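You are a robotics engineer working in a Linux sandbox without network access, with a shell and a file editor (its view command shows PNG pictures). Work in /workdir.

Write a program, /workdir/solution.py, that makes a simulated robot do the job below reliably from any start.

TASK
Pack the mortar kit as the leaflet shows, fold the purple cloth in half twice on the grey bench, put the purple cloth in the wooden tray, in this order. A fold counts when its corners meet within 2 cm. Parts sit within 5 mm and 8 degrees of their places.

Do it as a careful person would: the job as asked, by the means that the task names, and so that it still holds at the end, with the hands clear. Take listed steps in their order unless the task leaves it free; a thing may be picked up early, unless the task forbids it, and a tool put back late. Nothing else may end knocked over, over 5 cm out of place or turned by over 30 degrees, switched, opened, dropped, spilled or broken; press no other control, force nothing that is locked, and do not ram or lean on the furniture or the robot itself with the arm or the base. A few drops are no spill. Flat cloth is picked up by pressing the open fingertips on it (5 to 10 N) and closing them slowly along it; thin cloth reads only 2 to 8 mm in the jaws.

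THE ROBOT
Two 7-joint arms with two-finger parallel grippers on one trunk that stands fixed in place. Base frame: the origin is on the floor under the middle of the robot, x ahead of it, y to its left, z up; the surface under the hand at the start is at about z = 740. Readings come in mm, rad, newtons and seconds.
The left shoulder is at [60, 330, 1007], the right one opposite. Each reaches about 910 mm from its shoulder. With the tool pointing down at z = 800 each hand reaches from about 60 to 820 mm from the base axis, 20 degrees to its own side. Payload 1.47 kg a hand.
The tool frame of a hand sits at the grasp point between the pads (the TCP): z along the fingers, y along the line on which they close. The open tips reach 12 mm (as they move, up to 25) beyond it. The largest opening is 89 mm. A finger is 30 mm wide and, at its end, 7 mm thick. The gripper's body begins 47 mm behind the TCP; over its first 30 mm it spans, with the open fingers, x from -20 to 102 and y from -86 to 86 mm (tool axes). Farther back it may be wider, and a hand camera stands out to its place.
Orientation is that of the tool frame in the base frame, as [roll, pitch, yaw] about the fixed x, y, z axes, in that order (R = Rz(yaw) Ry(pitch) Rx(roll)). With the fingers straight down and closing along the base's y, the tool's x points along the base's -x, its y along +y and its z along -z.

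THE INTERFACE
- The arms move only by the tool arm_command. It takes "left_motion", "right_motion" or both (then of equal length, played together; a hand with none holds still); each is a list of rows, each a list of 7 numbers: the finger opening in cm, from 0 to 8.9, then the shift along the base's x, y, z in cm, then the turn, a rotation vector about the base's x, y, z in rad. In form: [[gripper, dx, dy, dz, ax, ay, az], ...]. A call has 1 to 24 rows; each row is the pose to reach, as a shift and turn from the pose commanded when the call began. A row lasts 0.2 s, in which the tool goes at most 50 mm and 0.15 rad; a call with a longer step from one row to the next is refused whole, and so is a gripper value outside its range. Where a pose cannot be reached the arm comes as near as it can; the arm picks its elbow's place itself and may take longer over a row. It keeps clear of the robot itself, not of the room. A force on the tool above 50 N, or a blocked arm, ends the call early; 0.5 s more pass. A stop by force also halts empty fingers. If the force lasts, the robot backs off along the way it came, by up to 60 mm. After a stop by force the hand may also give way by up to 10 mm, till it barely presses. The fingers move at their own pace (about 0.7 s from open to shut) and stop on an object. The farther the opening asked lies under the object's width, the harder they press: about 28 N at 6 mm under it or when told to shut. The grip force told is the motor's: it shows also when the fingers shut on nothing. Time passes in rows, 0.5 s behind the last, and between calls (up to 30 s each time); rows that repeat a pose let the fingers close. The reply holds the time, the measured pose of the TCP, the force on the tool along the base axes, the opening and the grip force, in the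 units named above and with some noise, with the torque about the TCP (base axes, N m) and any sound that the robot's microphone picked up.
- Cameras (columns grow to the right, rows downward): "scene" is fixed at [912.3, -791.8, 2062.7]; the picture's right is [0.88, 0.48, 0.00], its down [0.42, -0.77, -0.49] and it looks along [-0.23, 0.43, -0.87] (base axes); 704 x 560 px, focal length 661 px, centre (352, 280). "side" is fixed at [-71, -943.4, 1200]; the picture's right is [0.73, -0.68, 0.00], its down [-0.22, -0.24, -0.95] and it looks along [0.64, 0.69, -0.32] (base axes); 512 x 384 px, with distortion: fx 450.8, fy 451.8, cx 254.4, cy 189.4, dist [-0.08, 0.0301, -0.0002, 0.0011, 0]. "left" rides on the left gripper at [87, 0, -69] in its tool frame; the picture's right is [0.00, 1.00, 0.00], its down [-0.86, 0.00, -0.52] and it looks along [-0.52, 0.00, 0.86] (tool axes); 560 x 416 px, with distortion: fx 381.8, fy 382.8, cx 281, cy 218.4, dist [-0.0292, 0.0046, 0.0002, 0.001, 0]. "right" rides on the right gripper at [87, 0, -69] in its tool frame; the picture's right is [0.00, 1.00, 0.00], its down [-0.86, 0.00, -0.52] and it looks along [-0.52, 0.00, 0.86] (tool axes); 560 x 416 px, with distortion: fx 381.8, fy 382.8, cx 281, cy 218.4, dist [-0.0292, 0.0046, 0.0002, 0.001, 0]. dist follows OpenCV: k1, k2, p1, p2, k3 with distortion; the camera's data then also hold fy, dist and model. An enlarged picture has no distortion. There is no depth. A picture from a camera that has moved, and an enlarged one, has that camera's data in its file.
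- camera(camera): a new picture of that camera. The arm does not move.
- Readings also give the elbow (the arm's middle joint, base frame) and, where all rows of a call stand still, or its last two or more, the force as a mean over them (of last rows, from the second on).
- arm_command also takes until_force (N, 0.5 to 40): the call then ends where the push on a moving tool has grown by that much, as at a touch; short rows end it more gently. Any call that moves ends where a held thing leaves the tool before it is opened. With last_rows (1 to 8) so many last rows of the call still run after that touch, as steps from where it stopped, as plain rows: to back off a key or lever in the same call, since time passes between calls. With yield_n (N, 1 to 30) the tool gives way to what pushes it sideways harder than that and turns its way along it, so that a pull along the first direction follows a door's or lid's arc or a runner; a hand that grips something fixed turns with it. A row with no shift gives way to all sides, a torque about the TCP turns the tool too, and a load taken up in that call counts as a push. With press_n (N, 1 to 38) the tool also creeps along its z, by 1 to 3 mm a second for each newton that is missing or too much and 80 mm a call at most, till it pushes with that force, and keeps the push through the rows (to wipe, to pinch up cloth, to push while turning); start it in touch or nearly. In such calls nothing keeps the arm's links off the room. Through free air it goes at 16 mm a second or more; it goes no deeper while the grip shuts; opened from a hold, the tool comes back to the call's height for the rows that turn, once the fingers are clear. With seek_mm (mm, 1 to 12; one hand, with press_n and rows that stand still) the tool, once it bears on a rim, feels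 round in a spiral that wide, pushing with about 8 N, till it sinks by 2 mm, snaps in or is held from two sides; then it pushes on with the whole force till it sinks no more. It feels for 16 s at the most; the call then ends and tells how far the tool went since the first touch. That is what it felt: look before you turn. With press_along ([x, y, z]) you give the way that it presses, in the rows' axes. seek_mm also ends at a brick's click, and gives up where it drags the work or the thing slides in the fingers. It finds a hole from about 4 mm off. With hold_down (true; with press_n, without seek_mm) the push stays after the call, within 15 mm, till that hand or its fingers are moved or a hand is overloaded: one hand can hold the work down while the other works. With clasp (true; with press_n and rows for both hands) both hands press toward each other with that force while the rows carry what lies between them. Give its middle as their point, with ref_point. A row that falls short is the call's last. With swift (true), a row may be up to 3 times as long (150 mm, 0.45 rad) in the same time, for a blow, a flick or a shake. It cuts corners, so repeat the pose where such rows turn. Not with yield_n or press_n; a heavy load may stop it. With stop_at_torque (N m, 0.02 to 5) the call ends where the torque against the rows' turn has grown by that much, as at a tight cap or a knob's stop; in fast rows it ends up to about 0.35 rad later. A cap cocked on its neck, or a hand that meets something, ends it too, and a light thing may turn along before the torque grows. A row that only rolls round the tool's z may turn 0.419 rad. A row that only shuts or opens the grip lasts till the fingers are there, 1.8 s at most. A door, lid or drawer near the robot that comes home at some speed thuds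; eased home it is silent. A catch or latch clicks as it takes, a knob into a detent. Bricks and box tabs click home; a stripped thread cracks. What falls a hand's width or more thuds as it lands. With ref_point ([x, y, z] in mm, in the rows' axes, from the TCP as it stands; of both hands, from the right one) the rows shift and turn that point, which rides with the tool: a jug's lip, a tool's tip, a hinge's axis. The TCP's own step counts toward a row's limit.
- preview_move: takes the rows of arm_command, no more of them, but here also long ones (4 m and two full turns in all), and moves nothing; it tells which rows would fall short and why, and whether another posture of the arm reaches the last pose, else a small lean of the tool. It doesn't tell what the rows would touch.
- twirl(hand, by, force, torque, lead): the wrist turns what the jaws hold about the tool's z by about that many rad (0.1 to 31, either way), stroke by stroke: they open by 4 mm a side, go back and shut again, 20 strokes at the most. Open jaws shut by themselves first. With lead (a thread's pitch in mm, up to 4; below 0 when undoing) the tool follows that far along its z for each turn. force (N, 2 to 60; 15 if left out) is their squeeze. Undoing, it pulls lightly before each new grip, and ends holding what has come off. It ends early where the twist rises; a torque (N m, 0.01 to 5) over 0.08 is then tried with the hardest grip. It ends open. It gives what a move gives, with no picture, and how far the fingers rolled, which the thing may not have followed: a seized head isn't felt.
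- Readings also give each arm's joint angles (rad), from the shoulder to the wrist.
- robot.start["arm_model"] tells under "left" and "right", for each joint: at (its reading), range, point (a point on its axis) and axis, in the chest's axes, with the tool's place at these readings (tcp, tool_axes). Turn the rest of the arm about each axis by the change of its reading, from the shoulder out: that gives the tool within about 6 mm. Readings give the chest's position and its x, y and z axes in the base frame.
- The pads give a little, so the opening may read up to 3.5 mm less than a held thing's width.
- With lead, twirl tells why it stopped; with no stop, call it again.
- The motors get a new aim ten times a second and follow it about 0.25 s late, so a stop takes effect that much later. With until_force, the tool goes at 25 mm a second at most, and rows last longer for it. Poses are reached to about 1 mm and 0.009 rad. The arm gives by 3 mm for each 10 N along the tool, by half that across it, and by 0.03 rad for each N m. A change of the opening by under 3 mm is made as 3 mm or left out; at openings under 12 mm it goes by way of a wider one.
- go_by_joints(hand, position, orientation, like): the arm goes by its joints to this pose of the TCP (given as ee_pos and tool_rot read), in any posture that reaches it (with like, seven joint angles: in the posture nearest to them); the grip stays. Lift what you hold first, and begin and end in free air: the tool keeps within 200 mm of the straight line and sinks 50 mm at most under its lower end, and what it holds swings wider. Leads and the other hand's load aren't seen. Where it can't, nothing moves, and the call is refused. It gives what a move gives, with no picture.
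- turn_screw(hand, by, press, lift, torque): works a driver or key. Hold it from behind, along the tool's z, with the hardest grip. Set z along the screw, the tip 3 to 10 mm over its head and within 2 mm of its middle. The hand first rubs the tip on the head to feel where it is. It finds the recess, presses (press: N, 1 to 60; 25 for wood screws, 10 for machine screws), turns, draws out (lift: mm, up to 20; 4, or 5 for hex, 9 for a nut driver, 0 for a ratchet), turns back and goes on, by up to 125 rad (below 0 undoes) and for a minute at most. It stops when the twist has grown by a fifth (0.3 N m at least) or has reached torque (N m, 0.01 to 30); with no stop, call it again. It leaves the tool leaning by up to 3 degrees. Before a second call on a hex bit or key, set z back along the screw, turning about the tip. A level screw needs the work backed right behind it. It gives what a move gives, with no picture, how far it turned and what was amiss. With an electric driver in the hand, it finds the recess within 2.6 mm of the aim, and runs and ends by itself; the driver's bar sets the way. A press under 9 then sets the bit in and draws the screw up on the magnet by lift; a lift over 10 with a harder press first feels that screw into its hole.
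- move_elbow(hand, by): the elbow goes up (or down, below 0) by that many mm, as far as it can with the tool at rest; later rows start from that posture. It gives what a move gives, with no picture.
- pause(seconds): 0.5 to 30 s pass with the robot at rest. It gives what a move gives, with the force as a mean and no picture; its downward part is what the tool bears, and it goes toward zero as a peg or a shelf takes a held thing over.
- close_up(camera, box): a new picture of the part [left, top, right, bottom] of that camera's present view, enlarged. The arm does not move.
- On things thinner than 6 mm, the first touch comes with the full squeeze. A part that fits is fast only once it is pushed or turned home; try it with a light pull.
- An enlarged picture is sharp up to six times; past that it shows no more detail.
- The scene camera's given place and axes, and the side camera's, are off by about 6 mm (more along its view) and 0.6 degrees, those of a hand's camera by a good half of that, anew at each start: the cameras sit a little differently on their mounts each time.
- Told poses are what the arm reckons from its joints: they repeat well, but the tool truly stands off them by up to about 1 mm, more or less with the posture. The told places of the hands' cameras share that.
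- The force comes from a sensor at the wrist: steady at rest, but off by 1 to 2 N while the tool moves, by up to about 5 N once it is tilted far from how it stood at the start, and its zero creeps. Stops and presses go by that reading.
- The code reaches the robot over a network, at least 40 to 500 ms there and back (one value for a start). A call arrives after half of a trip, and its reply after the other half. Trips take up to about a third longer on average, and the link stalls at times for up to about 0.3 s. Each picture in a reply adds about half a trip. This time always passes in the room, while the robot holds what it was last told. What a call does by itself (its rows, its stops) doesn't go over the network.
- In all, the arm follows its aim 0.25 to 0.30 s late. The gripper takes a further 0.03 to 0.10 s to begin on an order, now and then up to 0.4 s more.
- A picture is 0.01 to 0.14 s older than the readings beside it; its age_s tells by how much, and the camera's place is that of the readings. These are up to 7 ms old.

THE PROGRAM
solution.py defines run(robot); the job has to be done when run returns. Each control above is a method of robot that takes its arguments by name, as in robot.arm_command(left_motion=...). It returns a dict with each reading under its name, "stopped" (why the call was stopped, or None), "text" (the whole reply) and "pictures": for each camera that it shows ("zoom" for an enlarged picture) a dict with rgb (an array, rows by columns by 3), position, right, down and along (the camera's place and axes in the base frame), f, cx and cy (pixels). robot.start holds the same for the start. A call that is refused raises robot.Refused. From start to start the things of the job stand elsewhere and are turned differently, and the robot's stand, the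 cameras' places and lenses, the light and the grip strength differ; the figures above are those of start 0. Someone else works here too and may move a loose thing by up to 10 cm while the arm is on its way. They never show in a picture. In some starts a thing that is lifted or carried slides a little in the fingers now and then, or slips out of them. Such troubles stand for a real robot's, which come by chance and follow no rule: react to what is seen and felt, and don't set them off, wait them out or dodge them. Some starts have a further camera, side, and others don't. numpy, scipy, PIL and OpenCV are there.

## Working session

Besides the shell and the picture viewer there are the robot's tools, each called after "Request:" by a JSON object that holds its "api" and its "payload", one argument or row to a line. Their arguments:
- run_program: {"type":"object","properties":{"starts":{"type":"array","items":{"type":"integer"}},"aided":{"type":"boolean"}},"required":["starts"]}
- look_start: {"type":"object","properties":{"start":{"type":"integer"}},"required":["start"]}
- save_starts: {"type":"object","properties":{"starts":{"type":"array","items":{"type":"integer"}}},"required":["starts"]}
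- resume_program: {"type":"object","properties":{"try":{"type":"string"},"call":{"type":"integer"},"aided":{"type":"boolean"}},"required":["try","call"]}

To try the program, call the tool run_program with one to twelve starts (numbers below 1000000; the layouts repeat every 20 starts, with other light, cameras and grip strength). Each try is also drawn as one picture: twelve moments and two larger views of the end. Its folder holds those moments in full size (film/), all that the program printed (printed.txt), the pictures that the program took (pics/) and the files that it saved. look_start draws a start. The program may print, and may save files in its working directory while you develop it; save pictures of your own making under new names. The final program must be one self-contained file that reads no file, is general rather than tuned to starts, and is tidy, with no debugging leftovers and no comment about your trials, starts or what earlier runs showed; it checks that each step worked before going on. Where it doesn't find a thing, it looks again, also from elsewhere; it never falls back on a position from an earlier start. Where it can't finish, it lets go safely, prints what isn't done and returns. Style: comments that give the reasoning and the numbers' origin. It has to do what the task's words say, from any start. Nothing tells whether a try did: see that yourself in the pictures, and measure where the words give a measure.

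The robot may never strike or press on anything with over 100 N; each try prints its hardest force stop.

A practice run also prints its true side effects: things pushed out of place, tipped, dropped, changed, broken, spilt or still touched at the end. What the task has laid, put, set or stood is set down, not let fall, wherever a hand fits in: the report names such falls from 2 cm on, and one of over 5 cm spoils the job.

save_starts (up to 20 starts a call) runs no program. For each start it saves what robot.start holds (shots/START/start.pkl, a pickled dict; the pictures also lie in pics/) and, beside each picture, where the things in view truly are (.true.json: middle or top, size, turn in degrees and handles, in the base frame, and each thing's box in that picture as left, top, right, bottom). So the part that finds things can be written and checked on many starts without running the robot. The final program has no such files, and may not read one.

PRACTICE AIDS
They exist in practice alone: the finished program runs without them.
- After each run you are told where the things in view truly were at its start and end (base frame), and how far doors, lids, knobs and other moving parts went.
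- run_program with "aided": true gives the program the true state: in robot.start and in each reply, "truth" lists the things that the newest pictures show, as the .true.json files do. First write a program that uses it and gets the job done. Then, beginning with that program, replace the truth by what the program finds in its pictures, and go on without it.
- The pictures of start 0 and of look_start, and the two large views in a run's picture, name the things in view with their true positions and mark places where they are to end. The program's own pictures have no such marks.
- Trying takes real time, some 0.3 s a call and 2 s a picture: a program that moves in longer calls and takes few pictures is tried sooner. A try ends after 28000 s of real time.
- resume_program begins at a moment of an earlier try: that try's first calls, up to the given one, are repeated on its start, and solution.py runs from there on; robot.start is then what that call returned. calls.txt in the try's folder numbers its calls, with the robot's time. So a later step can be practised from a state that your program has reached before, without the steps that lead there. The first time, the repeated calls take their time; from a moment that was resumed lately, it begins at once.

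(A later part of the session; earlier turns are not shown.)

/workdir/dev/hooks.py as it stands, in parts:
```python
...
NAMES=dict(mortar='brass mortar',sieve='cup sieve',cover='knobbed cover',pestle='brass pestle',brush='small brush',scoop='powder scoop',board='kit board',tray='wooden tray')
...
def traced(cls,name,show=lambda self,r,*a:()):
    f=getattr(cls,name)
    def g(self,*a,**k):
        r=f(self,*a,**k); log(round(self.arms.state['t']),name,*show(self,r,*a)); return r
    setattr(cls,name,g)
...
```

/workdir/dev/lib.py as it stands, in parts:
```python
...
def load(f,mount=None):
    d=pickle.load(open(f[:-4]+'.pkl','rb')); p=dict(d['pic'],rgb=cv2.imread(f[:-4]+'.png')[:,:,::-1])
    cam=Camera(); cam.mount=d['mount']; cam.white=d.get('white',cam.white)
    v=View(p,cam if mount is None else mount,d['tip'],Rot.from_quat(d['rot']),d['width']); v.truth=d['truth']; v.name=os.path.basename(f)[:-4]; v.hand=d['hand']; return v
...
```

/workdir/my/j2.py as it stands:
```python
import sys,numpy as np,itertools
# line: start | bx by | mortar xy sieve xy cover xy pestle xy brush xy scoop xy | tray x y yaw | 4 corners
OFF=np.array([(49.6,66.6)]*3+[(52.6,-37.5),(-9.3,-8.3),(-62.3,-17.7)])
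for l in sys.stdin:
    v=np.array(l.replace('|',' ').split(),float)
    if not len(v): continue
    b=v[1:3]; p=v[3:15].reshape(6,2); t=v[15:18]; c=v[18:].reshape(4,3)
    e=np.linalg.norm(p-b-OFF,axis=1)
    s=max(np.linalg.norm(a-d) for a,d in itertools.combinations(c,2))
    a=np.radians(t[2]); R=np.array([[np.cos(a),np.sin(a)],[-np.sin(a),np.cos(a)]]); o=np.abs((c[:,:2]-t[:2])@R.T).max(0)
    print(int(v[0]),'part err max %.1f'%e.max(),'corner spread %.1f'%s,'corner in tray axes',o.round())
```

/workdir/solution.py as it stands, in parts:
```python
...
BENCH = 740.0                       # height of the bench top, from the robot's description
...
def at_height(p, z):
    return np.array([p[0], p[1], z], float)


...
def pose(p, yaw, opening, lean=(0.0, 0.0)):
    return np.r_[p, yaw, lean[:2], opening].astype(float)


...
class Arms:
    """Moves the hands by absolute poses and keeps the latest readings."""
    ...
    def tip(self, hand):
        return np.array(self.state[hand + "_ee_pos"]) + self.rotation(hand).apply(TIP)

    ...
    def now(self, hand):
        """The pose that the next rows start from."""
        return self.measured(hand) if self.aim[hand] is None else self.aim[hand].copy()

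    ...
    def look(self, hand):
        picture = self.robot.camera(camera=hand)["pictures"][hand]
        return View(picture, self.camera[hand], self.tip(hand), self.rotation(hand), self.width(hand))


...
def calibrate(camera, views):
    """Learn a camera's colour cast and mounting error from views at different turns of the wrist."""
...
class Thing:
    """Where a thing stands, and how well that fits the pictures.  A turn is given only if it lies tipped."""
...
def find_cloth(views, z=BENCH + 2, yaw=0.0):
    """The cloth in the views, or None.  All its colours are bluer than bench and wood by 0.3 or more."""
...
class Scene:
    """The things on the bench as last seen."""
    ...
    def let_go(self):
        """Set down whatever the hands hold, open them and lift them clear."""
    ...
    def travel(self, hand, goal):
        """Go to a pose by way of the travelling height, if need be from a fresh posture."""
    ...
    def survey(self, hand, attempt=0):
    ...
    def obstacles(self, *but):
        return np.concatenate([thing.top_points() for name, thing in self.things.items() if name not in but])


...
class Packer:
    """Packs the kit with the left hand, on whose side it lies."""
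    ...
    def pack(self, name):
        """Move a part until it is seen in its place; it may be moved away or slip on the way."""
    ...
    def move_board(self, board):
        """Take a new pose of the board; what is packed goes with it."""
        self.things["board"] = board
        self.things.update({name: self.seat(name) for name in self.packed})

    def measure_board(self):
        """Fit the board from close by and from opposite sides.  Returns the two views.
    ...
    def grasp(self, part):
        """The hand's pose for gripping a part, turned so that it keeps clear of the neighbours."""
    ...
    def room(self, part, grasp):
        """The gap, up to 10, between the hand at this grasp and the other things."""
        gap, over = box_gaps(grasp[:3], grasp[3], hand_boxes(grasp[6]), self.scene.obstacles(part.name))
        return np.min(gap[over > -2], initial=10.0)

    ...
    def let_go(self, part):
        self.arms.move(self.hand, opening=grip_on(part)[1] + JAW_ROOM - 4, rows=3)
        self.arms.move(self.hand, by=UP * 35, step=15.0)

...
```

Request:
{"api": "run_program", "payload": {
  "starts": [260,262,263,265,267,268,270,271,274,275,277,278]
}}

```text
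start 260: the program ran to its end; ended at 528 s after 247 calls; force stops 0; side effects: none; picture: runs/093_start260/film.png
truly, at the start (base frame, mm): brass mortar middle [434.0, 241.0, 762.0], turned 142.0 degrees; cup sieve middle [331.0, 285.0, 754.0], turned 136.0 degrees; knobbed cover middle [491.0, 108.0, 754.0], turned -13.0 degrees; brass pestle middle [478.0, 424.0, 751.0], turned -36.0 degrees; small brush middle [374.0, 84.0, 747.0], turned -93.0 degrees; powder scoop middle [374.0, -205.0, 748.0], turned -124.0 degrees; purple cloth middle [616.0, -169.0, 741.0], its own corners [[457.0, -345.0, 741.0], [739.0, -363.0, 741.0], [767.0, 0.0, 741.0], [484.0, 17.0, 741.0]], 100% lying open; grey bench top [670.0, -150.0, 740.0], turned -90.0 degrees; wipe tray top [593.0, -495.0, 745.0], turned -97.0 degrees; kit board middle [637.0, 178.0, 754.0], turned -90.0 degrees
truly, at the end (base frame, mm): brass mortar middle [687.0, 245.0, 774.0], turned 142.0 degrees; cup sieve middle [687.0, 244.0, 797.0], turned 136.0 degrees; knobbed cover middle [687.0, 244.0, 818.0], turned -13.0 degrees; brass pestle middle [690.0, 141.0, 770.0], turned -90.0 degrees; small brush middle [627.0, 169.0, 770.0], turned -90.0 degrees; powder scoop middle [574.0, 160.0, 771.0], turned -90.0 degrees; purple cloth middle [581.0, -497.0, 750.0], its own corners [[648.0, -411.0, 758.0], [646.0, -411.0, 751.0], [650.0, -410.0, 748.0], [650.0, -418.0, 746.0]], 26% lying open; grey bench top [670.0, -150.0, 740.0], turned -90.0 degrees; wipe tray top [593.0, -495.0, 745.0], turned -97.0 degrees; wooden tray middle [593.0, -495.0, 755.0], turned -97.0 degrees
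The job is done.

start 262: the program ran to its end; ended at 918 s after 319 calls; force stops 1, the hardest at 50 N; side effects: none; picture: runs/093_start262/film.png
truly, at the start (base frame, mm): brass mortar middle [296.0, 172.0, 762.0], turned 19.0 degrees; cup sieve middle [429.0, 230.0, 754.0], turned 85.0 degrees; knobbed cover middle [347.0, -221.0, 754.0], turned 115.0 degrees; brass pestle middle [515.0, 376.0, 751.0], turned -141.0 degrees; small brush middle [414.0, 101.0, 747.0], turned 119.0 degrees; powder scoop middle [347.0, -5.0, 748.0], turned -15.0 degrees; purple cloth middle [588.0, -151.0, 741.0], its own corners [[432.0, -329.0, 741.0], [714.0, -343.0, 741.0], [738.0, 19.0, 741.0], [455.0, 33.0, 741.0]], 100% lying open; grey bench top [620.0, -150.0, 740.0], turned -90.0 degrees; wipe tray top [535.0, -525.0, 745.0], turned -110.0 degrees; kit board middle [587.0, 178.0, 754.0], turned -90.0 degrees; wooden tray middle [535.0, -525.0, 755.0], turned -110.0 degrees; kit leaflet middle [826.0, 257.0, 873.0], turned -101.0 degrees
truly, at the end (base frame, mm): brass mortar middle [637.0, 243.0, 774.0], turned 19.0 degrees; cup sieve middle [637.0, 244.0, 797.0], turned 85.0 degrees; knobbed cover middle [637.0, 245.0, 818.0], turned 115.0 degrees; brass pestle middle [640.0, 139.0, 770.0], turned 90.0 degrees; small brush middle [579.0, 170.0, 770.0], turned -90.0 degrees; powder scoop middle [525.0, 159.0, 771.0], turned -90.0 degrees; purple cloth middle [538.0, -528.0, 750.0], its own corners [[634.0, -473.0, 758.0], [630.0, -475.0, 750.0], [635.0, -472.0, 748.0], [631.0, -478.0, 746.0]], 27% lying open; grey bench top [620.0, -150.0, 740.0], turned -90.0 degrees; wipe tray top [535.0, -525.0, 745.0], turned -110.0 degrees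; wooden tray middle [535.0, -525.0, 755.0], turned -110.0 degrees; kit board middle [587.0, 178.0, 754.0], turned -90.0 degrees
The job is done.

start 263: the program ran to its end; ended at 499 s after 245 calls; force stops 0; side effects: none; picture: runs/093_start263/film.png
truly, at the start (base frame, mm): brass mortar middle [375.0, 322.0, 762.0], turned 92.0 degrees; cup sieve middle [344.0, 179.0, 754.0], turned 82.0 degrees; knobbed cover middle [440.0, 198.0, 754.0], turned 95.0 degrees; brass pestle middle [414.0, 492.0, 751.0], turned 23.0 degrees; small brush middle [299.0, 288.0, 747.0], turned -96.0 degrees; powder scoop middle [352.0, -54.0, 748.0], turned 166.0 degrees; purple cloth middle [565.0, -69.0, 741.0], its own corners [[407.0, -245.0, 741.0], [689.0, -263.0, 741.0], [717.0, 100.0, 741.0], [434.0, 117.0, 741.0]], 100% lying open; grey bench top [620.0, -50.0, 740.0], turned -90.0 degrees; wipe tray top [592.0, -435.0, 745.0], turned -105.0 degrees; kit board middle [587.0, 278.0, 754.0], turned -90.0 degrees; wooden tray middle [592.0, -435.0, 755.0], turned -105.0 degrees
truly, at the end (base frame, mm): brass mortar middle [637.0, 344.0, 774.0], turned 92.0 degrees; cup sieve middle [637.0, 345.0, 797.0], turned 82.0 degrees; knobbed cover middle [638.0, 345.0, 818.0], turned 95.0 degrees; brass pestle middle [640.0, 238.0, 770.0], turned -90.0 degrees; small brush middle [579.0, 270.0, 770.0], turned -90.0 degrees; powder scoop middle [525.0, 259.0, 771.0], turned -90.0 degrees; purple cloth middle [592.0, -435.0, 750.0], its own corners [[680.0, -368.0, 756.0], [676.0, -365.0, 752.0], [677.0, -365.0, 748.0], [675.0, -370.0, 746.0]], 27% lying open; grey bench top [620.0, -50.0, 740.0], turned -90.0 degrees; wipe tray top [592.0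, -435.0, 745.0], turned -105.0 degrees; wooden tray middle [592.0, -435.0, 755.0], turned -105.0 degrees; kit board middle [587.0, 278.0, 754.0], turned -90.0 degrees
The job is done.

start 265: the program ran to its end; ended at 542 s after 253 calls; force stops 0; side effects: none; picture: runs/093_start265/film.png
truly, at the start (base frame, mm): brass mortar middle [502.0, 554.0, 762.0], turned 138.0 degrees; cup sieve middle [370.0, 390.0, 754.0], turned 82.0 degrees; knobbed cover middle [381.0, 518.0, 754.0], turned -54.0 degrees; brass pestle middle [275.0, 330.0, 751.0], turned -92.0 degrees; small brush middle [412.0, 248.0, 747.0], turned -106.0 degrees; powder scoop middle [337.0, 135.0, 748.0], turned 90.0 degrees; purple cloth middle [591.0, 18.0, 741.0], its own corners [[435.0, -160.0, 741.0], [718.0, -174.0, 741.0], [741.0, 189.0, 741.0], [458.0, 202.0, 741.0]], 100% lying open; grey bench top [620.0, 0.0, 740.0], turned -90.0 degrees; wipe tray top [550.0, -375.0, 745.0], turned -71.0 degrees; kit board middle [587.0, 328.0, 754.0], turned -90.0 degrees; kit leaflet middle [804.0, 410.0, 873.0], turned -85.0 degrees; wooden tray middle [550.0, -375.0, 755.0], turned -71.0 degrees
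truly, at the end (base frame, mm): brass mortar middle [637.0, 395.0, 774.0], turned 138.0 degrees; cup sieve middle [636.0, 395.0, 797.0], turned 82.0 degrees; knobbed cover middle [638.0, 395.0, 818.0], turned -54.0 degrees; brass pestle middle [639.0, 290.0, 770.0], turned 90.0 degrees; small brush middle [578.0, 319.0, 770.0], turned -90.0 degrees; powder scoop middle [524.0, 311.0, 771.0], turned -90.0 degrees; purple cloth middle [548.0, -375.0, 750.0], its own corners [[582.0, -273.0, 757.0], [577.0, -271.0, 752.0], [581.0, -270.0, 748.0], [582.0, -276.0, 746.0]], 27% lying open; grey bench top [620.0, 0.0, 740.0], turned -90.0 degrees; wipe tray top [550.0, -375.0, 745.0], turned -71.0 degrees; wooden tray middle [550.0, -375.0, 755.0], turned -71.0 degrees; kit board middle [587.0, 328.0, 754.0], turned -90.0 degrees; kit leaflet middle [804.0, 410.0, 873.0], turned -85.0 degrees
The job is done.

start 267: the program ran to its end; ended at 562 s after 246 calls; force stops 0; side effects: none; picture: runs/093_start267/film.png
truly, at the start (base frame, mm): brass mortar middle [309.0, 228.0, 762.0], turned 92.0 degrees; cup sieve middle [442.0, 260.0, 754.0], turned 84.0 degrees; knobbed cover middle [431.0, 102.0, 754.0], turned -87.0 degrees; brass pestle middle [436.0, 386.0, 751.0], turned 132.0 degrees; small brush middle [330.0, 129.0, 747.0], turned 37.0 degrees; powder scoop middle [330.0, -78.0, 748.0], turned 135.0 degrees; purple cloth middle [565.0, -119.0, 741.0], its own corners [[407.0, -295.0, 741.0], [689.0, -313.0, 741.0], [717.0, 50.0, 741.0], [434.0, 67.0, 741.0]], 100% lying open; grey bench top [620.0, -100.0, 740.0], turned -90.0 degrees; wipe tray top [501.0, -491.0, 745.0], turned -64.0 degrees; wooden tray middle [501.0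, -491.0, 755.0], turned -64.0 degrees; kit board middle [587.0, 228.0, 754.0], turned -90.0 degrees
truly, at the end (base frame, mm): brass mortar middle [637.0, 294.0, 774.0], turned 92.0 degrees; cup sieve middle [637.0, 294.0, 797.0], turned 24.0 degrees; knobbed cover middle [638.0, 294.0, 818.0], turned -87.0 degrees; brass pestle middle [640.0, 189.0, 770.0], turned 90.0 degrees; small brush middle [578.0, 219.0, 770.0], turned -90.0 degrees; powder scoop middle [525.0, 209.0, 771.0], turned -90.0 degrees; purple cloth middle [507.0, -486.0, 750.0], its own corners [[533.0, -381.0, 757.0], [530.0, -381.0, 751.0], [533.0, -378.0, 748.0], [534.0, -383.0, 746.0]], 27% lying open; grey bench top [620.0, -100.0, 740.0], turned -90.0 degrees; wipe tray top [501.0, -491.0, 745.0], turned -64.0 degrees; wooden tray middle [501.0, -491.0, 755.0], turned -64.0 degrees; kit board middle [587.0, 228.0, 754.0], turned -90.0 degrees
The job is done.

start 268: the program ran to its end; ended at 483 s after 237 calls; force stops 0; side effects: none; picture: runs/093_start268/film.png
truly, at the start (base frame, mm): brass mortar middle [469.0, 489.0, 762.0], turned 50.0 degrees; cup sieve middle [410.0, 322.0, 754.0], turned 80.0 degrees; knobbed cover middle [425.0, 239.0, 754.0], turned 88.0 degrees; brass pestle middle [389.0, 463.0, 751.0], turned -92.0 degrees; small brush middle [337.0, 242.0, 747.0], turned 85.0 degrees; powder scoop middle [335.0, 117.0, 748.0], turned -145.0 degrees; purple cloth middle [578.0, -1.0, 741.0], its own corners [[412.0, -170.0, 741.0], [693.0, -200.0, 741.0], [738.0, 160.0, 741.0], [456.0, 191.0, 741.0]], 100% lying open; grey bench top [620.0, 0.0, 740.0], turned -90.0 degrees; wipe tray top [612.0, -380.0, 745.0], turned -97.0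 degrees; kit board middle [587.0, 328.0, 754.0], turned -90.0 degrees; wooden tray middle [612.0, -380.0, 755.0], turned -97.0 degrees
truly, at the end (base frame, mm): brass mortar middle [637.0, 395.0, 774.0], turned 50.0 degrees; cup sieve middle [637.0, 395.0, 797.0], turned 80.0 degrees; knobbed cover middle [637.0, 394.0, 818.0], turned 88.0 degrees; brass pestle middle [640.0, 288.0, 770.0], turned 90.0 degrees; small brush middle [577.0, 319.0, 770.0], turned -90.0 degrees; powder scoop middle [524.0, 309.0, 771.0], turned -90.0 degrees; purple cloth middle [609.0, -379.0, 750.0], its own corners [[687.0, -305.0, 758.0], [683.0, -300.0, 752.0], [687.0, -298.0, 748.0], [685.0, -306.0, 746.0]], 27% lying open; grey bench top [620.0, 0.0, 740.0], turned -90.0 degrees; wipe tray top [612.0, -380.0, 745.0], turned -97.0 degrees; wooden tray middle [612.0, -380.0, 755.0], turned -97.0 degrees; kit board middle [587.0, 328.0, 754.0], turned -90.0 degrees
The job is done.

start 270: the program ran to its end; ended at 557 s after 265 calls; force stops 0; side effects: none; picture: runs/093_start270/film.png
truly, at the start (base frame, mm): brass mortar middle [491.0, 503.0, 762.0], turned 29.0 degrees; cup sieve middle [357.0, 312.0, 754.0], turned -93.0 degrees; knobbed cover middle [399.0, 228.0, 754.0], turned 104.0 degrees; brass pestle middle [344.0, 501.0, 751.0], turned -179.0 degrees; small brush middle [277.0, 216.0, 747.0], turned -86.0 degrees; powder scoop middle [311.0, 83.0, 748.0], turned 82.0 degrees; purple cloth middle [524.0, -45.0, 741.0], its own corners [[366.0, -222.0, 741.0], [649.0, -238.0, 741.0], [675.0, 124.0, 741.0], [393.0, 140.0, 741.0]], 100% lying open; grey bench top [570.0, -50.0, 740.0], turned -90.0 degrees; wipe tray top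 [448.0, -407.0, 745.0], turned -102.0 degrees; kit board middle [537.0, 278.0, 754.0], turned -90.0 degrees; wooden tray middle [448.0, -407.0, 755.0], turned -102.0 degrees
truly, at the end (base frame, mm): brass mortar middle [587.0, 345.0, 774.0], turned 30.0 degrees; cup sieve middle [587.0, 344.0, 797.0], turned -97.0 degrees; knobbed cover middle [587.0, 344.0, 818.0], turned 104.0 degrees; brass pestle middle [590.0, 241.0, 770.0], turned 90.0 degrees; small brush middle [528.0, 269.0, 770.0], turned -90.0 degrees; powder scoop middle [474.0, 260.0, 771.0], turned -90.0 degrees; purple cloth middle [459.0, -407.0, 750.0], its own corners [[542.0, -337.0, 760.0], [540.0, -336.0, 751.0], [545.0, -337.0, 748.0], [542.0, -344.0, 746.0]], 27% lying open; grey bench top [570.0, -50.0, 740.0], turned -90.0 degrees; wipe tray top [448.0, -407.0, 745.0], turned -102.0 degrees; wooden tray middle [448.0, -407.0, 755.0], turned -102.0 degrees; kit board middle [537.0, 278.0, 754.0], turned -90.0 degrees
The job is done.

start 271: the program ran to its end; ended at 522 s after 273 calls; force stops 0; side effects: none; picture: runs/093_start271/film.png
truly, at the start (base frame, mm): brass mortar middle [505.0, 438.0, 762.0], turned -14.0 degrees; cup sieve middle [451.0, 250.0, 754.0], turned 93.0 degrees; knobbed cover middle [494.0, 169.0, 754.0], turned 78.0 degrees; brass pestle middle [390.0, 366.0, 751.0], turned 113.0 degrees; small brush middle [383.0, 151.0, 747.0], turned -135.0 degrees; powder scoop middle [375.0, -72.0, 748.0], turned -90.0 degrees; purple cloth middle [626.0, -127.0, 741.0], its own corners [[454.0, -291.0, 741.0], [735.0, -329.0, 741.0], [789.0, 30.0, 741.0], [508.0, 68.0, 741.0]], 100% lying open; grey bench top [670.0, -100.0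, 740.0], turned -90.0 degrees; wipe tray top [521.0, -460.0, 745.0], turned -89.0 degrees; kit board middle [637.0, 228.0, 754.0], turned -90.0 degrees; wooden tray middle [521.0, -460.0, 755.0], turned -89.0 degrees
truly, at the end (base frame, mm): brass mortar middle [687.0, 295.0, 774.0], turned -14.0 degrees; cup sieve middle [688.0, 294.0, 797.0], turned 93.0 degrees; knobbed cover middle [687.0, 294.0, 818.0], turned 78.0 degrees; brass pestle middle [689.0, 190.0, 770.0], turned 90.0 degrees; small brush middle [629.0, 220.0, 770.0], turned -90.0 degrees; powder scoop middle [575.0, 210.0, 771.0], turned -90.0 degrees; purple cloth middle [515.0, -438.0, 750.0], its own corners [[578.0, -352.0, 760.0], [574.0, -356.0, 753.0], [576.0, -345.0, 747.0], [573.0, -347.0, 746.0]], 27% lying open; grey bench top [670.0, -100.0, 740.0], turned -90.0 degrees; wipe tray top [521.0, -452.0, 745.0], turned -89.0 degrees; wooden tray middle [521.0, -452.0, 755.0], turned -89.0 degrees; kit board middle [637.0, 228.0, 754.0], turned -90.0 degrees
The job is done.

start 274: the program ran to its end; ended at 486 s after 243 calls; force stops 0; side effects: none; picture: runs/093_start274/film.png
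truly, at the start (base frame, mm): brass mortar middle [638.0, 470.0, 762.0], turned 99.0 degrees; cup sieve middle [415.0, 199.0, 754.0], turned -25.0 degrees; knobbed cover middle [399.0, 486.0, 754.0], turned -56.0 degrees; brass pestle middle [493.0, 373.0, 751.0], turned 80.0 degrees; small brush middle [528.0, 205.0, 747.0], turned 165.0 degrees; powder scoop middle [429.0, -17.0, 748.0], turned 137.0 degrees; purple cloth middle [665.0, -69.0, 741.0], its own corners [[507.0, -245.0, 741.0], [789.0, -263.0, 741.0], [817.0, 100.0, 741.0], [534.0, 117.0, 741.0]], 100% lying open; grey bench top [720.0, -50.0, 740.0], turned -90.0 degrees; wipe tray top [719.0, -460.0, 745.0], turned -103.0 degrees; kit board middle [687.0, 278.0, 754.0], turned -90.0 degrees
truly, at the end (base frame, mm): brass mortar middle [736.0, 345.0, 774.0], turned 99.0 degrees; cup sieve middle [736.0, 344.0, 797.0], turned -23.0 degrees; knobbed cover middle [737.0, 344.0, 818.0], turned -56.0 degrees; brass pestle middle [740.0, 240.0, 770.0], turned -90.0 degrees; small brush middle [678.0, 271.0, 770.0], turned -90.0 degrees; powder scoop middle [625.0, 260.0, 771.0], turned -90.0 degrees; purple cloth middle [726.0, -461.0, 750.0], its own corners [[811.0, -389.0, 756.0], [808.0, -390.0, 751.0], [812.0, -391.0, 748.0], [809.0, -397.0, 746.0]], 27% lying open; grey bench top [720.0, -50.0, 740.0], turned -90.0 degrees; wipe tray top [719.0, -460.0, 745.0], turned -103.0 degrees; wooden tray middle [719.0, -460.0, 755.0], turned -103.0 degrees; kit board middle [687.0, 278.0, 754.0], turned -90.0 degrees
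The job is done.

start 275: the program ran to its end; ended at 624 s after 270 calls; force stops 0; side effects: none; picture: runs/093_start275/film.png
truly, at the start (base frame, mm): brass mortar middle [337.0, 468.0, 762.0], turned -6.0 degrees; cup sieve middle [515.0, 455.0, 754.0], turned 116.0 degrees; knobbed cover middle [415.0, 151.0, 754.0], turned 178.0 degrees; brass pestle middle [416.0, 332.0, 751.0], turned 128.0 degrees; small brush middle [305.0, 149.0, 747.0], turned 94.0 degrees; powder scoop middle [379.0, 33.0, 748.0], turned 115.0 degrees; purple cloth middle [564.0, -79.0, 741.0], its own corners [[404.0, -253.0, 741.0], [685.0, -274.0, 741.0], [718.0, 88.0, 741.0], [435.0, 108.0, 741.0]], 100% lying open; grey bench top [620.0, -50.0, 740.0], turned -90.0 degrees; wipe tray top [545.0, -453.0, 745.0], turned -119.0 degrees; kit board middle [587.0, 278.0, 754.0], turned -90.0 degrees; kit leaflet middle [833.0, 287.0, 873.0], turned -89.0 degrees; wooden tray middle [545.0, -453.0, 755.0], turned -119.0 degrees
truly, at the end (base frame, mm): brass mortar middle [636.0, 344.0, 774.0], turned 27.0 degrees; cup sieve middle [636.0, 344.0, 797.0], turned 117.0 degrees; knobbed cover middle [637.0, 344.0, 818.0], turned 178.0 degrees; brass pestle middle [639.0, 239.0, 770.0], turned 90.0 degrees; small brush middle [578.0, 270.0, 770.0], turned -90.0 degrees; powder scoop middle [525.0, 259.0, 771.0], turned -90.0 degrees; purple cloth middle [549.0, -454.0, 750.0], its own corners [[651.0, -413.0, 756.0], [648.0, -412.0, 752.0], [652.0, -412.0, 748.0], [648.0, -417.0, 746.0]], 28% lying open; grey bench top [620.0, -50.0, 740.0], turned -90.0 degrees; wipe tray top [545.0, -453.0, 745.0], turned -119.0 degrees; wooden tray middle [545.0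, -453.0, 755.0], turned -119.0 degrees; kit board middle [587.0, 278.0, 754.0], turned -90.0 degrees
The job is done.

start 277: the program ran to its end; ended at 503 s after 252 calls; force stops 0; side effects: none; picture: runs/093_start277/film.png
truly, at the start (base frame, mm): brass mortar middle [390.0, 412.0, 762.0], turned 37.0 degrees; cup sieve middle [493.0, 412.0, 754.0], turned 82.0 degrees; knobbed cover middle [485.0, 306.0, 754.0], turned 95.0 degrees; brass pestle middle [371.0, 556.0, 751.0], turned -144.0 degrees; small brush middle [385.0, 299.0, 747.0], turned -51.0 degrees; powder scoop middle [411.0, 108.0, 748.0], turned 49.0 degrees; purple cloth middle [636.0, 29.0, 741.0], its own corners [[483.0, -152.0, 741.0], [766.0, -161.0, 741.0], [783.0, 202.0, 741.0], [499.0, 210.0, 741.0]], 100% lying open; grey bench top [670.0, 50.0, 740.0], turned -90.0 degrees; wipe tray top [673.0, -351.0, 745.0], turned -74.0 degrees
truly, at the end (base frame, mm): brass mortar middle [687.0, 444.0, 774.0], turned 37.0 degrees; cup sieve middle [687.0, 444.0, 797.0], turned 66.0 degrees; knobbed cover middle [687.0, 443.0, 818.0], turned 95.0 degrees; brass pestle middle [690.0, 341.0, 770.0], turned -90.0 degrees; small brush middle [629.0, 369.0, 770.0], turned -90.0 degrees; powder scoop middle [576.0, 359.0, 771.0], turned -90.0 degrees; purple cloth middle [672.0, -351.0, 750.0], its own corners [[712.0, -250.0, 759.0], [706.0, -247.0, 752.0], [708.0, -246.0, 748.0], [709.0, -252.0, 746.0]], 27% lying open; grey bench top [670.0, 50.0, 740.0], turned -90.0 degrees; wipe tray top [673.0, -351.0, 745.0], turned -74.0 degrees; wooden tray middle [673.0, -351.0, 755.0], turned -74.0 degrees; kit board middle [637.0, 378.0, 754.0], turned -90.0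 degrees
The job is done.

start 278: the program ran to its end; ended at 527 s after 245 calls; force stops 0; side effects: none; picture: runs/093_start278/film.png
truly, at the start (base frame, mm): brass mortar middle [508.0, 440.0, 762.0], turned -49.0 degrees; cup sieve middle [313.0, 455.0, 754.0], turned 15.0 degrees; knobbed cover middle [275.0, 67.0, 754.0], turned 180.0 degrees; brass pestle middle [352.0, 337.0, 751.0], turned 118.0 degrees; small brush middle [373.0, 164.0, 747.0], turned -122.0 degrees; powder scoop middle [304.0, -77.0, 748.0], turned -157.0 degrees; purple cloth middle [515.0, -119.0, 741.0], its own corners [[357.0, -295.0, 741.0], [639.0, -313.0, 741.0], [667.0, 50.0, 741.0], [384.0, 67.0, 741.0]], 100% lying open; grey bench top [570.0, -100.0, 740.0], turned -90.0 degrees; wipe tray top [411.0, -502.0, 745.0], turned -66.0 degrees; kit board middle [537.0, 228.0, 754.0], turned -90.0 degrees; kit leaflet middle [753.0, 283.0, 873.0], turned -94.0 degrees
truly, at the end (base frame, mm): brass mortar middle [587.0, 295.0, 774.0], turned -47.0 degrees; cup sieve middle [587.0, 295.0, 797.0], turned 15.0 degrees; knobbed cover middle [587.0, 295.0, 818.0], turned 180.0 degrees; brass pestle middle [590.0, 190.0, 770.0], turned 90.0 degrees; small brush middle [528.0, 221.0, 770.0], turned -90.0 degrees; powder scoop middle [475.0, 210.0, 771.0], turned -90.0 degrees; purple cloth middle [409.0, -506.0, 750.0], its own corners [[428.0, -398.0, 756.0], [427.0, -398.0, 752.0], [428.0, -396.0, 748.0], [432.0, -405.0, 746.0]], 27% lying open; grey bench top [570.0, -100.0, 740.0], turned -90.0 degrees; wipe tray top [411.0, -502.0, 745.0], turned -66.0 degrees; wooden tray middle [411.0, -502.0, 755.0], turned -66.0 degrees; kit board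 middle [537.0, 228.0, 754.0], turned -90.0 degrees; kit leaflet middle [753.0, 283.0, 873.0], turned -94.0 degrees
The job is done.
```

```bash
cd /workdir; python my/j2.py <<'E'
260 637 178|687 245 687 244 687 244 690 141 627 169 574 160|593 -495 -97|648 -411 758 646 -411 751 650 -410 748 650 -418 746
262 587 178|637 243 637 244 637 245 640 139 579 170 525 159|535 -525 -110|634 -473 758 630 -475 750 635 -472 748 631 -478 746
263 587 278|637 344 637 345 638 345 640 238 579 270 525 259|592 -435 -105|680 -368 756 676 -365 752 677 -365 748 675 -370 746
265 587 328|637 395 636 395 638 395 639 290 578 319 524 311|550 -375 -71|582 -273 757 577 -271 752 581 -270 748 582 -276 746
267 587 228|637 294 637 294 638 294 640 189 578 219 525 209|501 -491 -64|533 -381 757 530 -381 751 533 -378 748 534 -383 746
268 587 328|637 395 637 395 637 394 640 288 577 319 524 309|612 -380 -97|687 -305 758 683 -300 752 687 -298 748 685 -306 746
270 537 278|587 345 587 344 587 344 590 241 528 269 474 260|448 -407 -102|542 -337 760 540 -336 751 545 -337 748 542 -344 746
271 637 228|687 295 688 294 687 294 689 190 629 220 575 210|521 -452 -89|578 -352 760 574 -356 753 576 -345 747 573 -347 746
274 687 278|736 345 736 344 737 344 740 240 678 271 625 260|719 -460 -103|811 -389 756 808 -390 751 812 -391 748 809 -397 746
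275 587 278|636 344 636 344 637 344 639 239 578 270 525 259|545 -453 -119|651 -413 756 648 -412 752 652 -412 748 648 -417 746
277 637 378|687 444 687 444 687 443 690 341 629 369 576 359|673 -351 -74|712 -250 759 706 -247 752 708 -246 748 709 -252 746
278 537 228|587 295 587 295 587 295 590 190 528 221 475 210|411 -502 -66|428 -398 756 427 -398 752 428 -396 748 432 -405 746
E
cat > my/wide.py <<'E'
import glob,json,sys
for d in sorted(glob.glob('/workdir/runs/'+sys.argv[1])):
    z=[(f.split('/')[-1][:3],round(json.load(open(f))['position'][2])) for f in sorted(glob.glob(d+'/pics/*_left.json'))]
    print(d[-3:],len(z),[n for n,h in z if abs(h-1034)<4][:-2])
E
python my/wide.py '093_*'; grep -v -E '(arm_command|camera|go_by_joints)$' runs/093_start262/calls.txt | head; python - <<'E'
import glob,json,numpy as np
print([(f.split('/')[-1][:3],np.round(json.load(open(f))['position']).astype(int).tolist()) for f in sorted(glob.glob('/workdir/runs/093_start262/pics/*_left.json'))[5:]])
E
```

```text
260 part err max 1.0 corner spread 14.0 corner in tray axes [91. 47.]
262 part err max 1.6 corner spread 13.3 corner in tray axes [84. 76.]
263 part err max 2.5 corner spread 11.4 corner in tray axes [90. 68.]
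265 part err max 1.5 corner spread 11.4 corner in tray axes [90. 63.]
267 part err max 1.6 corner spread 11.2 corner in tray axes [88. 78.]
268 part err max 2.5 corner spread 12.2 corner in tray axes [91. 65.]
270 part err max 0.8 corner spread 15.7 corner in tray axes [89. 80.]
271 part err max 1.5 corner spread 15.7 corner in tray axes [106.  59.]
274 part err max 1.3 corner spread 13.0 corner in tray axes [90. 75.]
275 part err max 1.6 corner spread 11.2 corner in tray axes [88. 74.]
277 part err max 1.8 corner spread 13.5 corner in tray axes [91. 65.]
278 part err max 1.3 corner spread 12.8 corner in tray axes [90. 59.]
260 41 []
262 67 ['122', '124', '126', '134', '137', '139', '147', '150', '152', '160', '162', '165', '174', '177', '179', '187', '189', '191', '199', '201', '203']
263 39 []
265 43 ['142', '144', '146']
267 39 []
268 39 []
270 46 ['060', '062', '065']
271 39 []
274 39 []
275 49 ['060', '062', '065', '080', '082', '085']
277 43 []
278 41 []
[('041', [480, 467, 1124]), ('045', [588, 76, 950]), ('049', [587, 279, 949]), ('053', [296, 93, 934]), ('061', [637, 158, 906]), ('068', [714, 232, 946]), ('071', [636, 166, 945]), ('074', [428, 152, 916]), ('081', [638, 158, 918]), ('088', [713, 232, 959]), ('091', [636, 167, 960]), ('093', [346, -300, 918]), ('102', [636, 159, 937]), ('109', [715, 232, 982]), ('111', [638, 166, 982]), ('113', [577, 426, 910]), ('122', [436, 170, 1034]), ('124', [666, 277, 1034]), ('126', [459, 424, 1034]), ('129', [600, 308, 912]), ('134', [448, 192, 1034]), ('137', [671, 312, 1034]), ('139', [455, 445, 1034]), ('142', [604, 328, 911]), ('147', [481, 212, 1033]), ('150', [699, 342, 1033]), ('152', [476, 466, 1033]), ('155', [625, 348, 910]), ('160', [510, 208, 1032]), ('162', [729, 340, 1034]), ('165', [508, 464, 1035]), ('169',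 [654, 348, 911]), ('174', [538, 209, 1032]), ('177', [756, 340, 1034]), ('179', [535, 463, 1034]), ('182', [680, 347, 911]), ('187', [565, 209, 1032]), ('189', [783, 339, 1034]), ('191', [561, 463, 1034]), ('194', [706, 347, 911]), ('199', [580, 236, 1032]), ('201', [792, 377, 1032]), ('203', [564, 489, 1034]), ('206', [721, 371, 910]), ('213', [640, 54, 886]), ('219', [718, 127, 929]), ('222', [641, 61, 929]), ('224', [453, 32, 903]), ('231', [579, 231, 877]), ('238', [656, 184, 926]), ('240', [578, 249, 926]), ('243', [270, 16, 906]), ('251', [526, 262, 880]), ('257', [602, 174, 930]), ('259', [524, 239, 929]), ('262', [589, 77, 949]), ('266', [588, 280, 949]), ('272', [590, -76, 1034]), ('276', [590, -71, 843]), ('294', [514, -81, 1034]), ('356', [588, 76, 949]), ('359', [588, 280, 949])]
```

```bash
cd /workdir && python - <<'E'
import glob,cv2,numpy as np
I=[]
for n in '113 122 124 129 137 142 155 169 182 194 201 206'.split():
    i=cv2.resize(cv2.imread(f'/workdir/runs/093_start262/pics/{n}_left.png'),(320,238)); cv2.putText(i,n,(5,20),0,0.6,(0,255,255),2); I.append(i)
cv2.imwrite('/workdir/my/m.png',np.vstack([np.hstack(I[k:k+4]) for k in (0,4,8)]))
E
awk '$1>=92 && $1<=132{printf "%s:%s:%s ",$1,$2,substr($4,1,3)}' runs/093_start262/calls.txt
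```

```text
92:226.2:arm 93:228.1:arm 94:229.2:arm 95:231.3:arm 96:233.9:arm 97:238.7:arm 98:239.0:cam 99:243.8:arm 100:244.2:cam 101:249.0:arm 102:249.4:cam 103:274.0:arm 104:274.4:cam 105:276.9:arm 106:279.2:arm 107:282.0:arm 108:287.4:arm 109:287.8:cam 110:292.6:arm 111:293.0:cam 112:297.8:arm 113:298.2:cam 114:322.0:arm 115:322.4:cam 116:324.9:arm 117:327.4:arm 118:330.7:arm 119:335.8:arm 120:336.2:cam 121:341.0:arm 122:341.3:cam 123:346.2:arm 124:346.6:cam 125:372.3:arm 126:372.7:cam 127:375.8:arm 128:378.0:arm 129:381.4:arm 130:386.4:arm 131:386.8:cam 132:391.4:arm 
```

View /workdir/my/m.png

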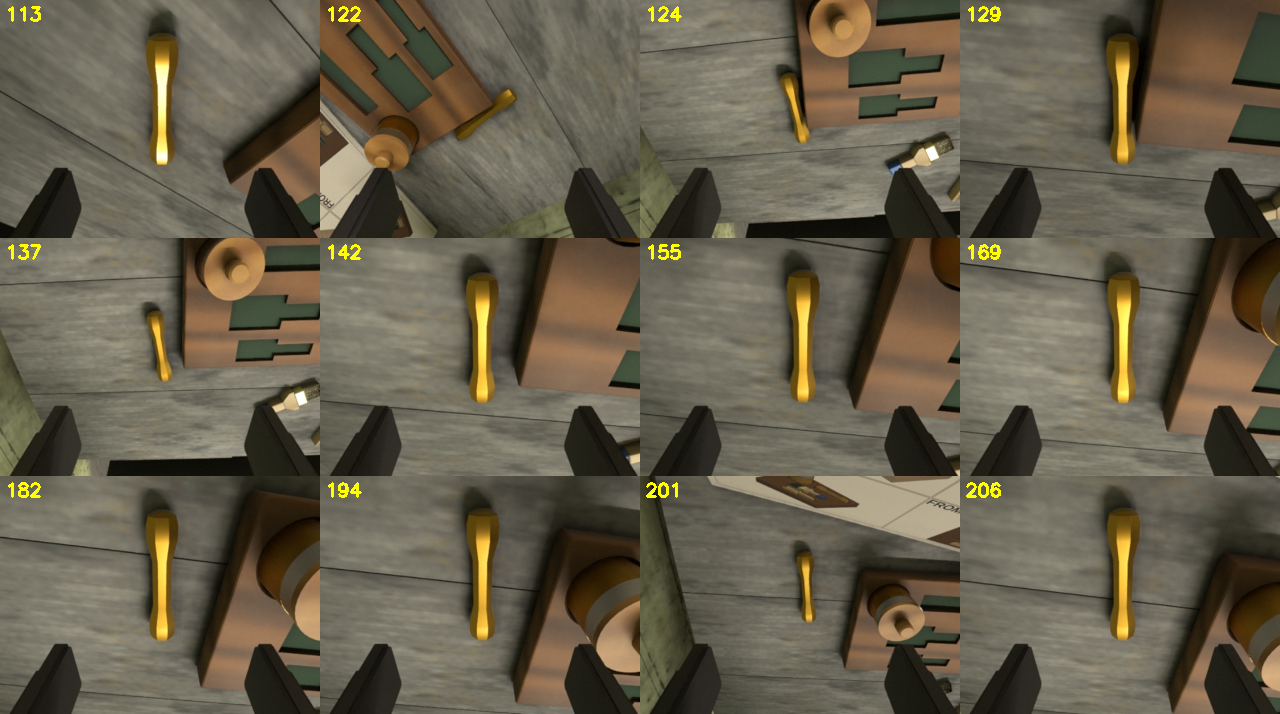

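```bash
cd /workdir; awk '$1>=91 && $1<=200{d=$2-p; if(substr($4,1,3)=="cam") printf "|"; else printf " %s:%.1f",$1,d} {p=$2}' runs/093_start262/calls.txt; echo; python - <<'E'
import json,glob
for s in (2,17,12):
    for f in glob.glob(f'/workdir/shots/{s}/pics/*scene.true.json')[:1]:
        j=json.load(open(f)); j=j if isinstance(j,list) else j.get('things',j)
        for t in j:
            if 'bench' in t['name'] or 'board' in t['name']: print(s,{k:v for k,v in t.items() if 'box' not in k})
E
ls runs/093_start262/film
```

```text
| 92:2.3 93:1.9 94:1.1 95:2.1 96:2.6 97:4.8| 99:4.8| 101:4.8| 103:24.6| 105:2.5 106:2.3 107:2.8 108:5.4| 110:4.8| 112:4.8| 114:23.8| 116:2.5 117:2.5 118:3.3 119:5.1| 121:4.8| 123:4.9| 125:25.7| 127:3.1 128:2.2 129:3.4 130:5.0| 132:4.6| 134:4.9| 136:27.9 137:3.3| 139:2.8 140:2.6 141:3.3 142:5.9| 144:4.7| 146:5.1| 148:25.3| 150:2.7 151:2.4 152:3.3 153:5.1| 155:4.8| 157:4.8| 159:28.7| 161:2.7 162:2.5 163:3.3 164:5.1| 166:4.9| 168:4.9| 170:28.0| 172:2.6 173:1.8 174:1.1 175:2.7 176:6.5 177:1.3| 179:2.1 180:3.9 181:2.6 182:1.5 183:3.7| 185:3.7| 187:5.9| 189:3.3 190:1.4 191:1.1 192:2.3 193:6.5 194:1.9| 196:2.1 197:2.7 198:1.7 199:1.5 200:3.7
2 {'name': 'grey bench', 'top': [620.0, -150.0, 740.0], 'size': [1380.0, 710.0], 'yaw': -90.0}
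2 {'name': 'kit board', 'centre': [587.0, 178.0, 754.0], 'size': [215.0, 178.0, 28.0], 'yaw': -90.0, 'tilt': 0, 'foot_top_z': [740.0, 768.0]}
17 {'name': 'grey bench', 'top': [670.0, 50.0, 740.0], 'size': [1380.0, 710.0], 'yaw': -90.0}
17 {'name': 'kit board', 'centre': [637.0, 378.0, 754.0], 'size': [215.0, 178.0, 28.0], 'yaw': -90.0, 'tilt': 0, 'foot_top_z': [740.0, 768.0]}
12 {'name': 'grey bench', 'top': [720.0, 0.0, 740.0], 'size': [1380.0, 710.0], 'yaw': -90.0}
12 {'name': 'kit board', 'centre': [687.0, 328.0, 754.0], 'size': [215.0, 178.0, 28.0], 'yaw': -90.0, 'tilt': 0, 'foot_top_z': [740.0, 768.0]}
00_0s.png
01_22s.png
02_55s.png
03_117s.png
04_147s.png
05_188s.png
06_239s.png
07_341s.png
08_448s.png
09_616s.png
10_763s.png
11_918s.png
```

```bash
cd /workdir && cat > dev/r2.py <<'E'
# practice only: go on from a moment with the stack packed and the pestle on the bench
def run(robot):
    scene=Scene(Arms(robot)); packer=Packer(scene)
    views=scene.survey('left'); calibrate(scene.arms.camera['left'],views)
    for n,t in NAMES.items():
        T=TRUTH.get(t)
        if T: scene.things[n]=Thing(n,at_height(T['centre'],T['foot_top_z'][0]),T['yaw'])
    scene.cloth=find_cloth(views); scene.front=scene.obstacles()[:,0].min()
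    packer.packed={'mortar','sieve','cover'}; packer.move_board(scene.things['board']); packer.measure_board()
    packer.fallen={'pestle'}
    packer.pack('pestle'); scene.let_go()
traced(Packer,'drag_clear',lambda s,r,p:(p.name,p.middle,'yaw',s.arms.now('left')[3],'moved',s.arms.tip('left')-p.middle,'F',np.array(s.arms.state['left_force'])))
traced(Packer,'cramped',lambda s,r,p:(r,float(s.room(p,s.grasp(p))),s.grasp(p)))
Packer.look_wider=lambda self,name: self.things.__setitem__(name,(self.scene.travel('left',pose(at_height(self.arms.tip('left'),BENCH+200),0,89)),self.arms.look('left'),Thing(name,at_height(TRUTH[NAMES[name]]['centre'],BENCH),TRUTH[NAMES[name]]['yaw']))[-1])
E
cat src/*.py dev/hooks.py dev/r2.py > solution.py
```

```text
(no output)
```

Request:
{"api": "resume_program", "payload": {
  "try": "093_start262",
  "call": 101,
  "aided": true
}}

```text
start 262: the program ran to its end; ended at 439 s after 90 calls; force stops 0; side effects: none; picture: runs/094_start262/film.png
truly, at the start (base frame, mm): brass mortar middle [296.0, 172.0, 762.0], turned 19.0 degrees; cup sieve middle [429.0, 230.0, 754.0], turned 85.0 degrees; knobbed cover middle [347.0, -221.0, 754.0], turned 115.0 degrees; brass pestle middle [515.0, 376.0, 751.0], turned -141.0 degrees; small brush middle [414.0, 101.0, 747.0], turned 119.0 degrees; powder scoop middle [347.0, -5.0, 748.0], turned -15.0 degrees; purple cloth middle [588.0, -151.0, 741.0], its own corners [[432.0, -329.0, 741.0], [714.0, -343.0, 741.0], [738.0, 19.0, 741.0], [455.0, 33.0, 741.0]], 100% lying open; grey bench top [620.0, -150.0, 740.0], turned -90.0 degrees; wipe tray top [535.0, -525.0, 745.0], turned -110.0 degrees; kit board middle [587.0, 178.0, 754.0], turned -90.0 degrees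; wooden tray middle [535.0, -525.0, 755.0], turned -110.0 degrees; kit leaflet middle [826.0, 257.0, 873.0], turned -101.0 degrees
truly, at the end (base frame, mm): brass mortar middle [637.0, 243.0, 774.0], turned 19.0 degrees; cup sieve middle [637.0, 244.0, 797.0], turned 85.0 degrees; knobbed cover middle [637.0, 245.0, 818.0], turned 115.0 degrees; brass pestle middle [640.0, 139.0, 770.0], turned 90.0 degrees; small brush middle [414.0, 101.0, 747.0], turned 119.0 degrees; powder scoop middle [347.0, -5.0, 748.0], turned -15.0 degrees; purple cloth middle [588.0, -151.0, 741.0], its own corners [[432.0, -329.0, 741.0], [714.0, -343.0, 741.0], [738.0, 19.0, 741.0], [455.0, 33.0, 741.0]], 100% lying open; grey bench top [620.0, -150.0, 740.0], turned -90.0 degrees; wipe tray top [535.0, -525.0, 745.0], turned -110.0 degrees; kit board middle [587.0, 178.0, 754.0], turned -90.0 degrees; kit leaflet middle [826.0, 257.0, 873.0], turned -101.0 degrees; wooden tray middle [535.0, -525.0, 755.0], turned -110.0 degrees
```

```bash
cd /workdir; grep -E 'drag|cramped|STOP|pick|touch|seated T' runs/094_start262/log.txt | cut -c1-170
```

```text
304 cramped True -20.33 [520.5, 298.1, 746.6, 6.5, 0.0, 0.0, 31.0]
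   touch [519.9, 298.9, 758.0] True
315 drag_clear pestle [520.5, 298.1, 751.0] yaw 6.53 moved [10.9, 64.9, -8.5] F [0.4, 0.0, 0.1]
319 cramped True -19.73 [522.3, 309.8, 746.6, 7.2, 0.0, 0.0, 31.0]
   touch [521.9, 309.3, 758.1] True
328 drag_clear pestle [522.3, 309.8, 751.0] yaw 7.1 moved [5.0, 35.1, 6.0] F [-1.0, 0.6, 2.3]
333 cramped True -10.89 [526.5, 336.5, 746.6, -4.0, 0.0, 0.0, 31.0]
   touch [526.6, 337.1, 758.0] True
342 drag_clear pestle [526.5, 336.5, 751.0] yaw -4.13 moved [35.2, 0.9, 7.0] F [-2.4, 0.1, 6.1]
346 cramped True -25.27 [555.7, 336.4, 746.6, -3.8, 0.0, 0.0, 31.0]
   touch [556.1, 336.4, 757.9] True
355 drag_clear pestle [555.7, 336.4, 751.0] yaw -3.78 moved [35.2, -0.5, 7.2] F [-0.5, 0.1, 3.0]
360 cramped True -25.76 [583.3, 336.6, 746.6, -3.8, 0.0, 0.0, 31.0]
   touch [582.8, 336.3, 758.0] True
369 drag_clear pestle [583.3, 336.6, 751.0] yaw -3.9 moved [34.6, 0.1, 7.2] F [-2.7, 0.8, 5.5]
374 cramped True -23.01 [610.7, 337.4, 746.6, -3.6, 0.0, 0.0, 31.0]
   touch [610.9, 337.1, 757.8] True
383 drag_clear pestle [610.7, 337.4, 751.0] yaw -3.61 moved [35.0, -0.4, 7.3] F [-2.6, 0.2, 5.1]
387 cramped True -21.24 [638.6, 337.4, 746.6, -3.4, 0.0, 0.0, 31.0]
   touch [638.7, 337.2, 757.9] True
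397 drag_clear pestle [638.6, 337.4, 751.0] yaw -3.09 moved [7.4, 34.7, 7.0] F [0.1, -0.5, 3.5]
402 cramped False 10.0 [645.5, 372.2, 746.6, -3.6, 0.0, 0.0, 31.0]
   touch [644.9, 372.6, 746.6] False
410 pick pestle True -3.62 14.8
   touch [640.4, 139.1, 767.9] True
433 seated True [0.5, -1.1, 0.8]
```

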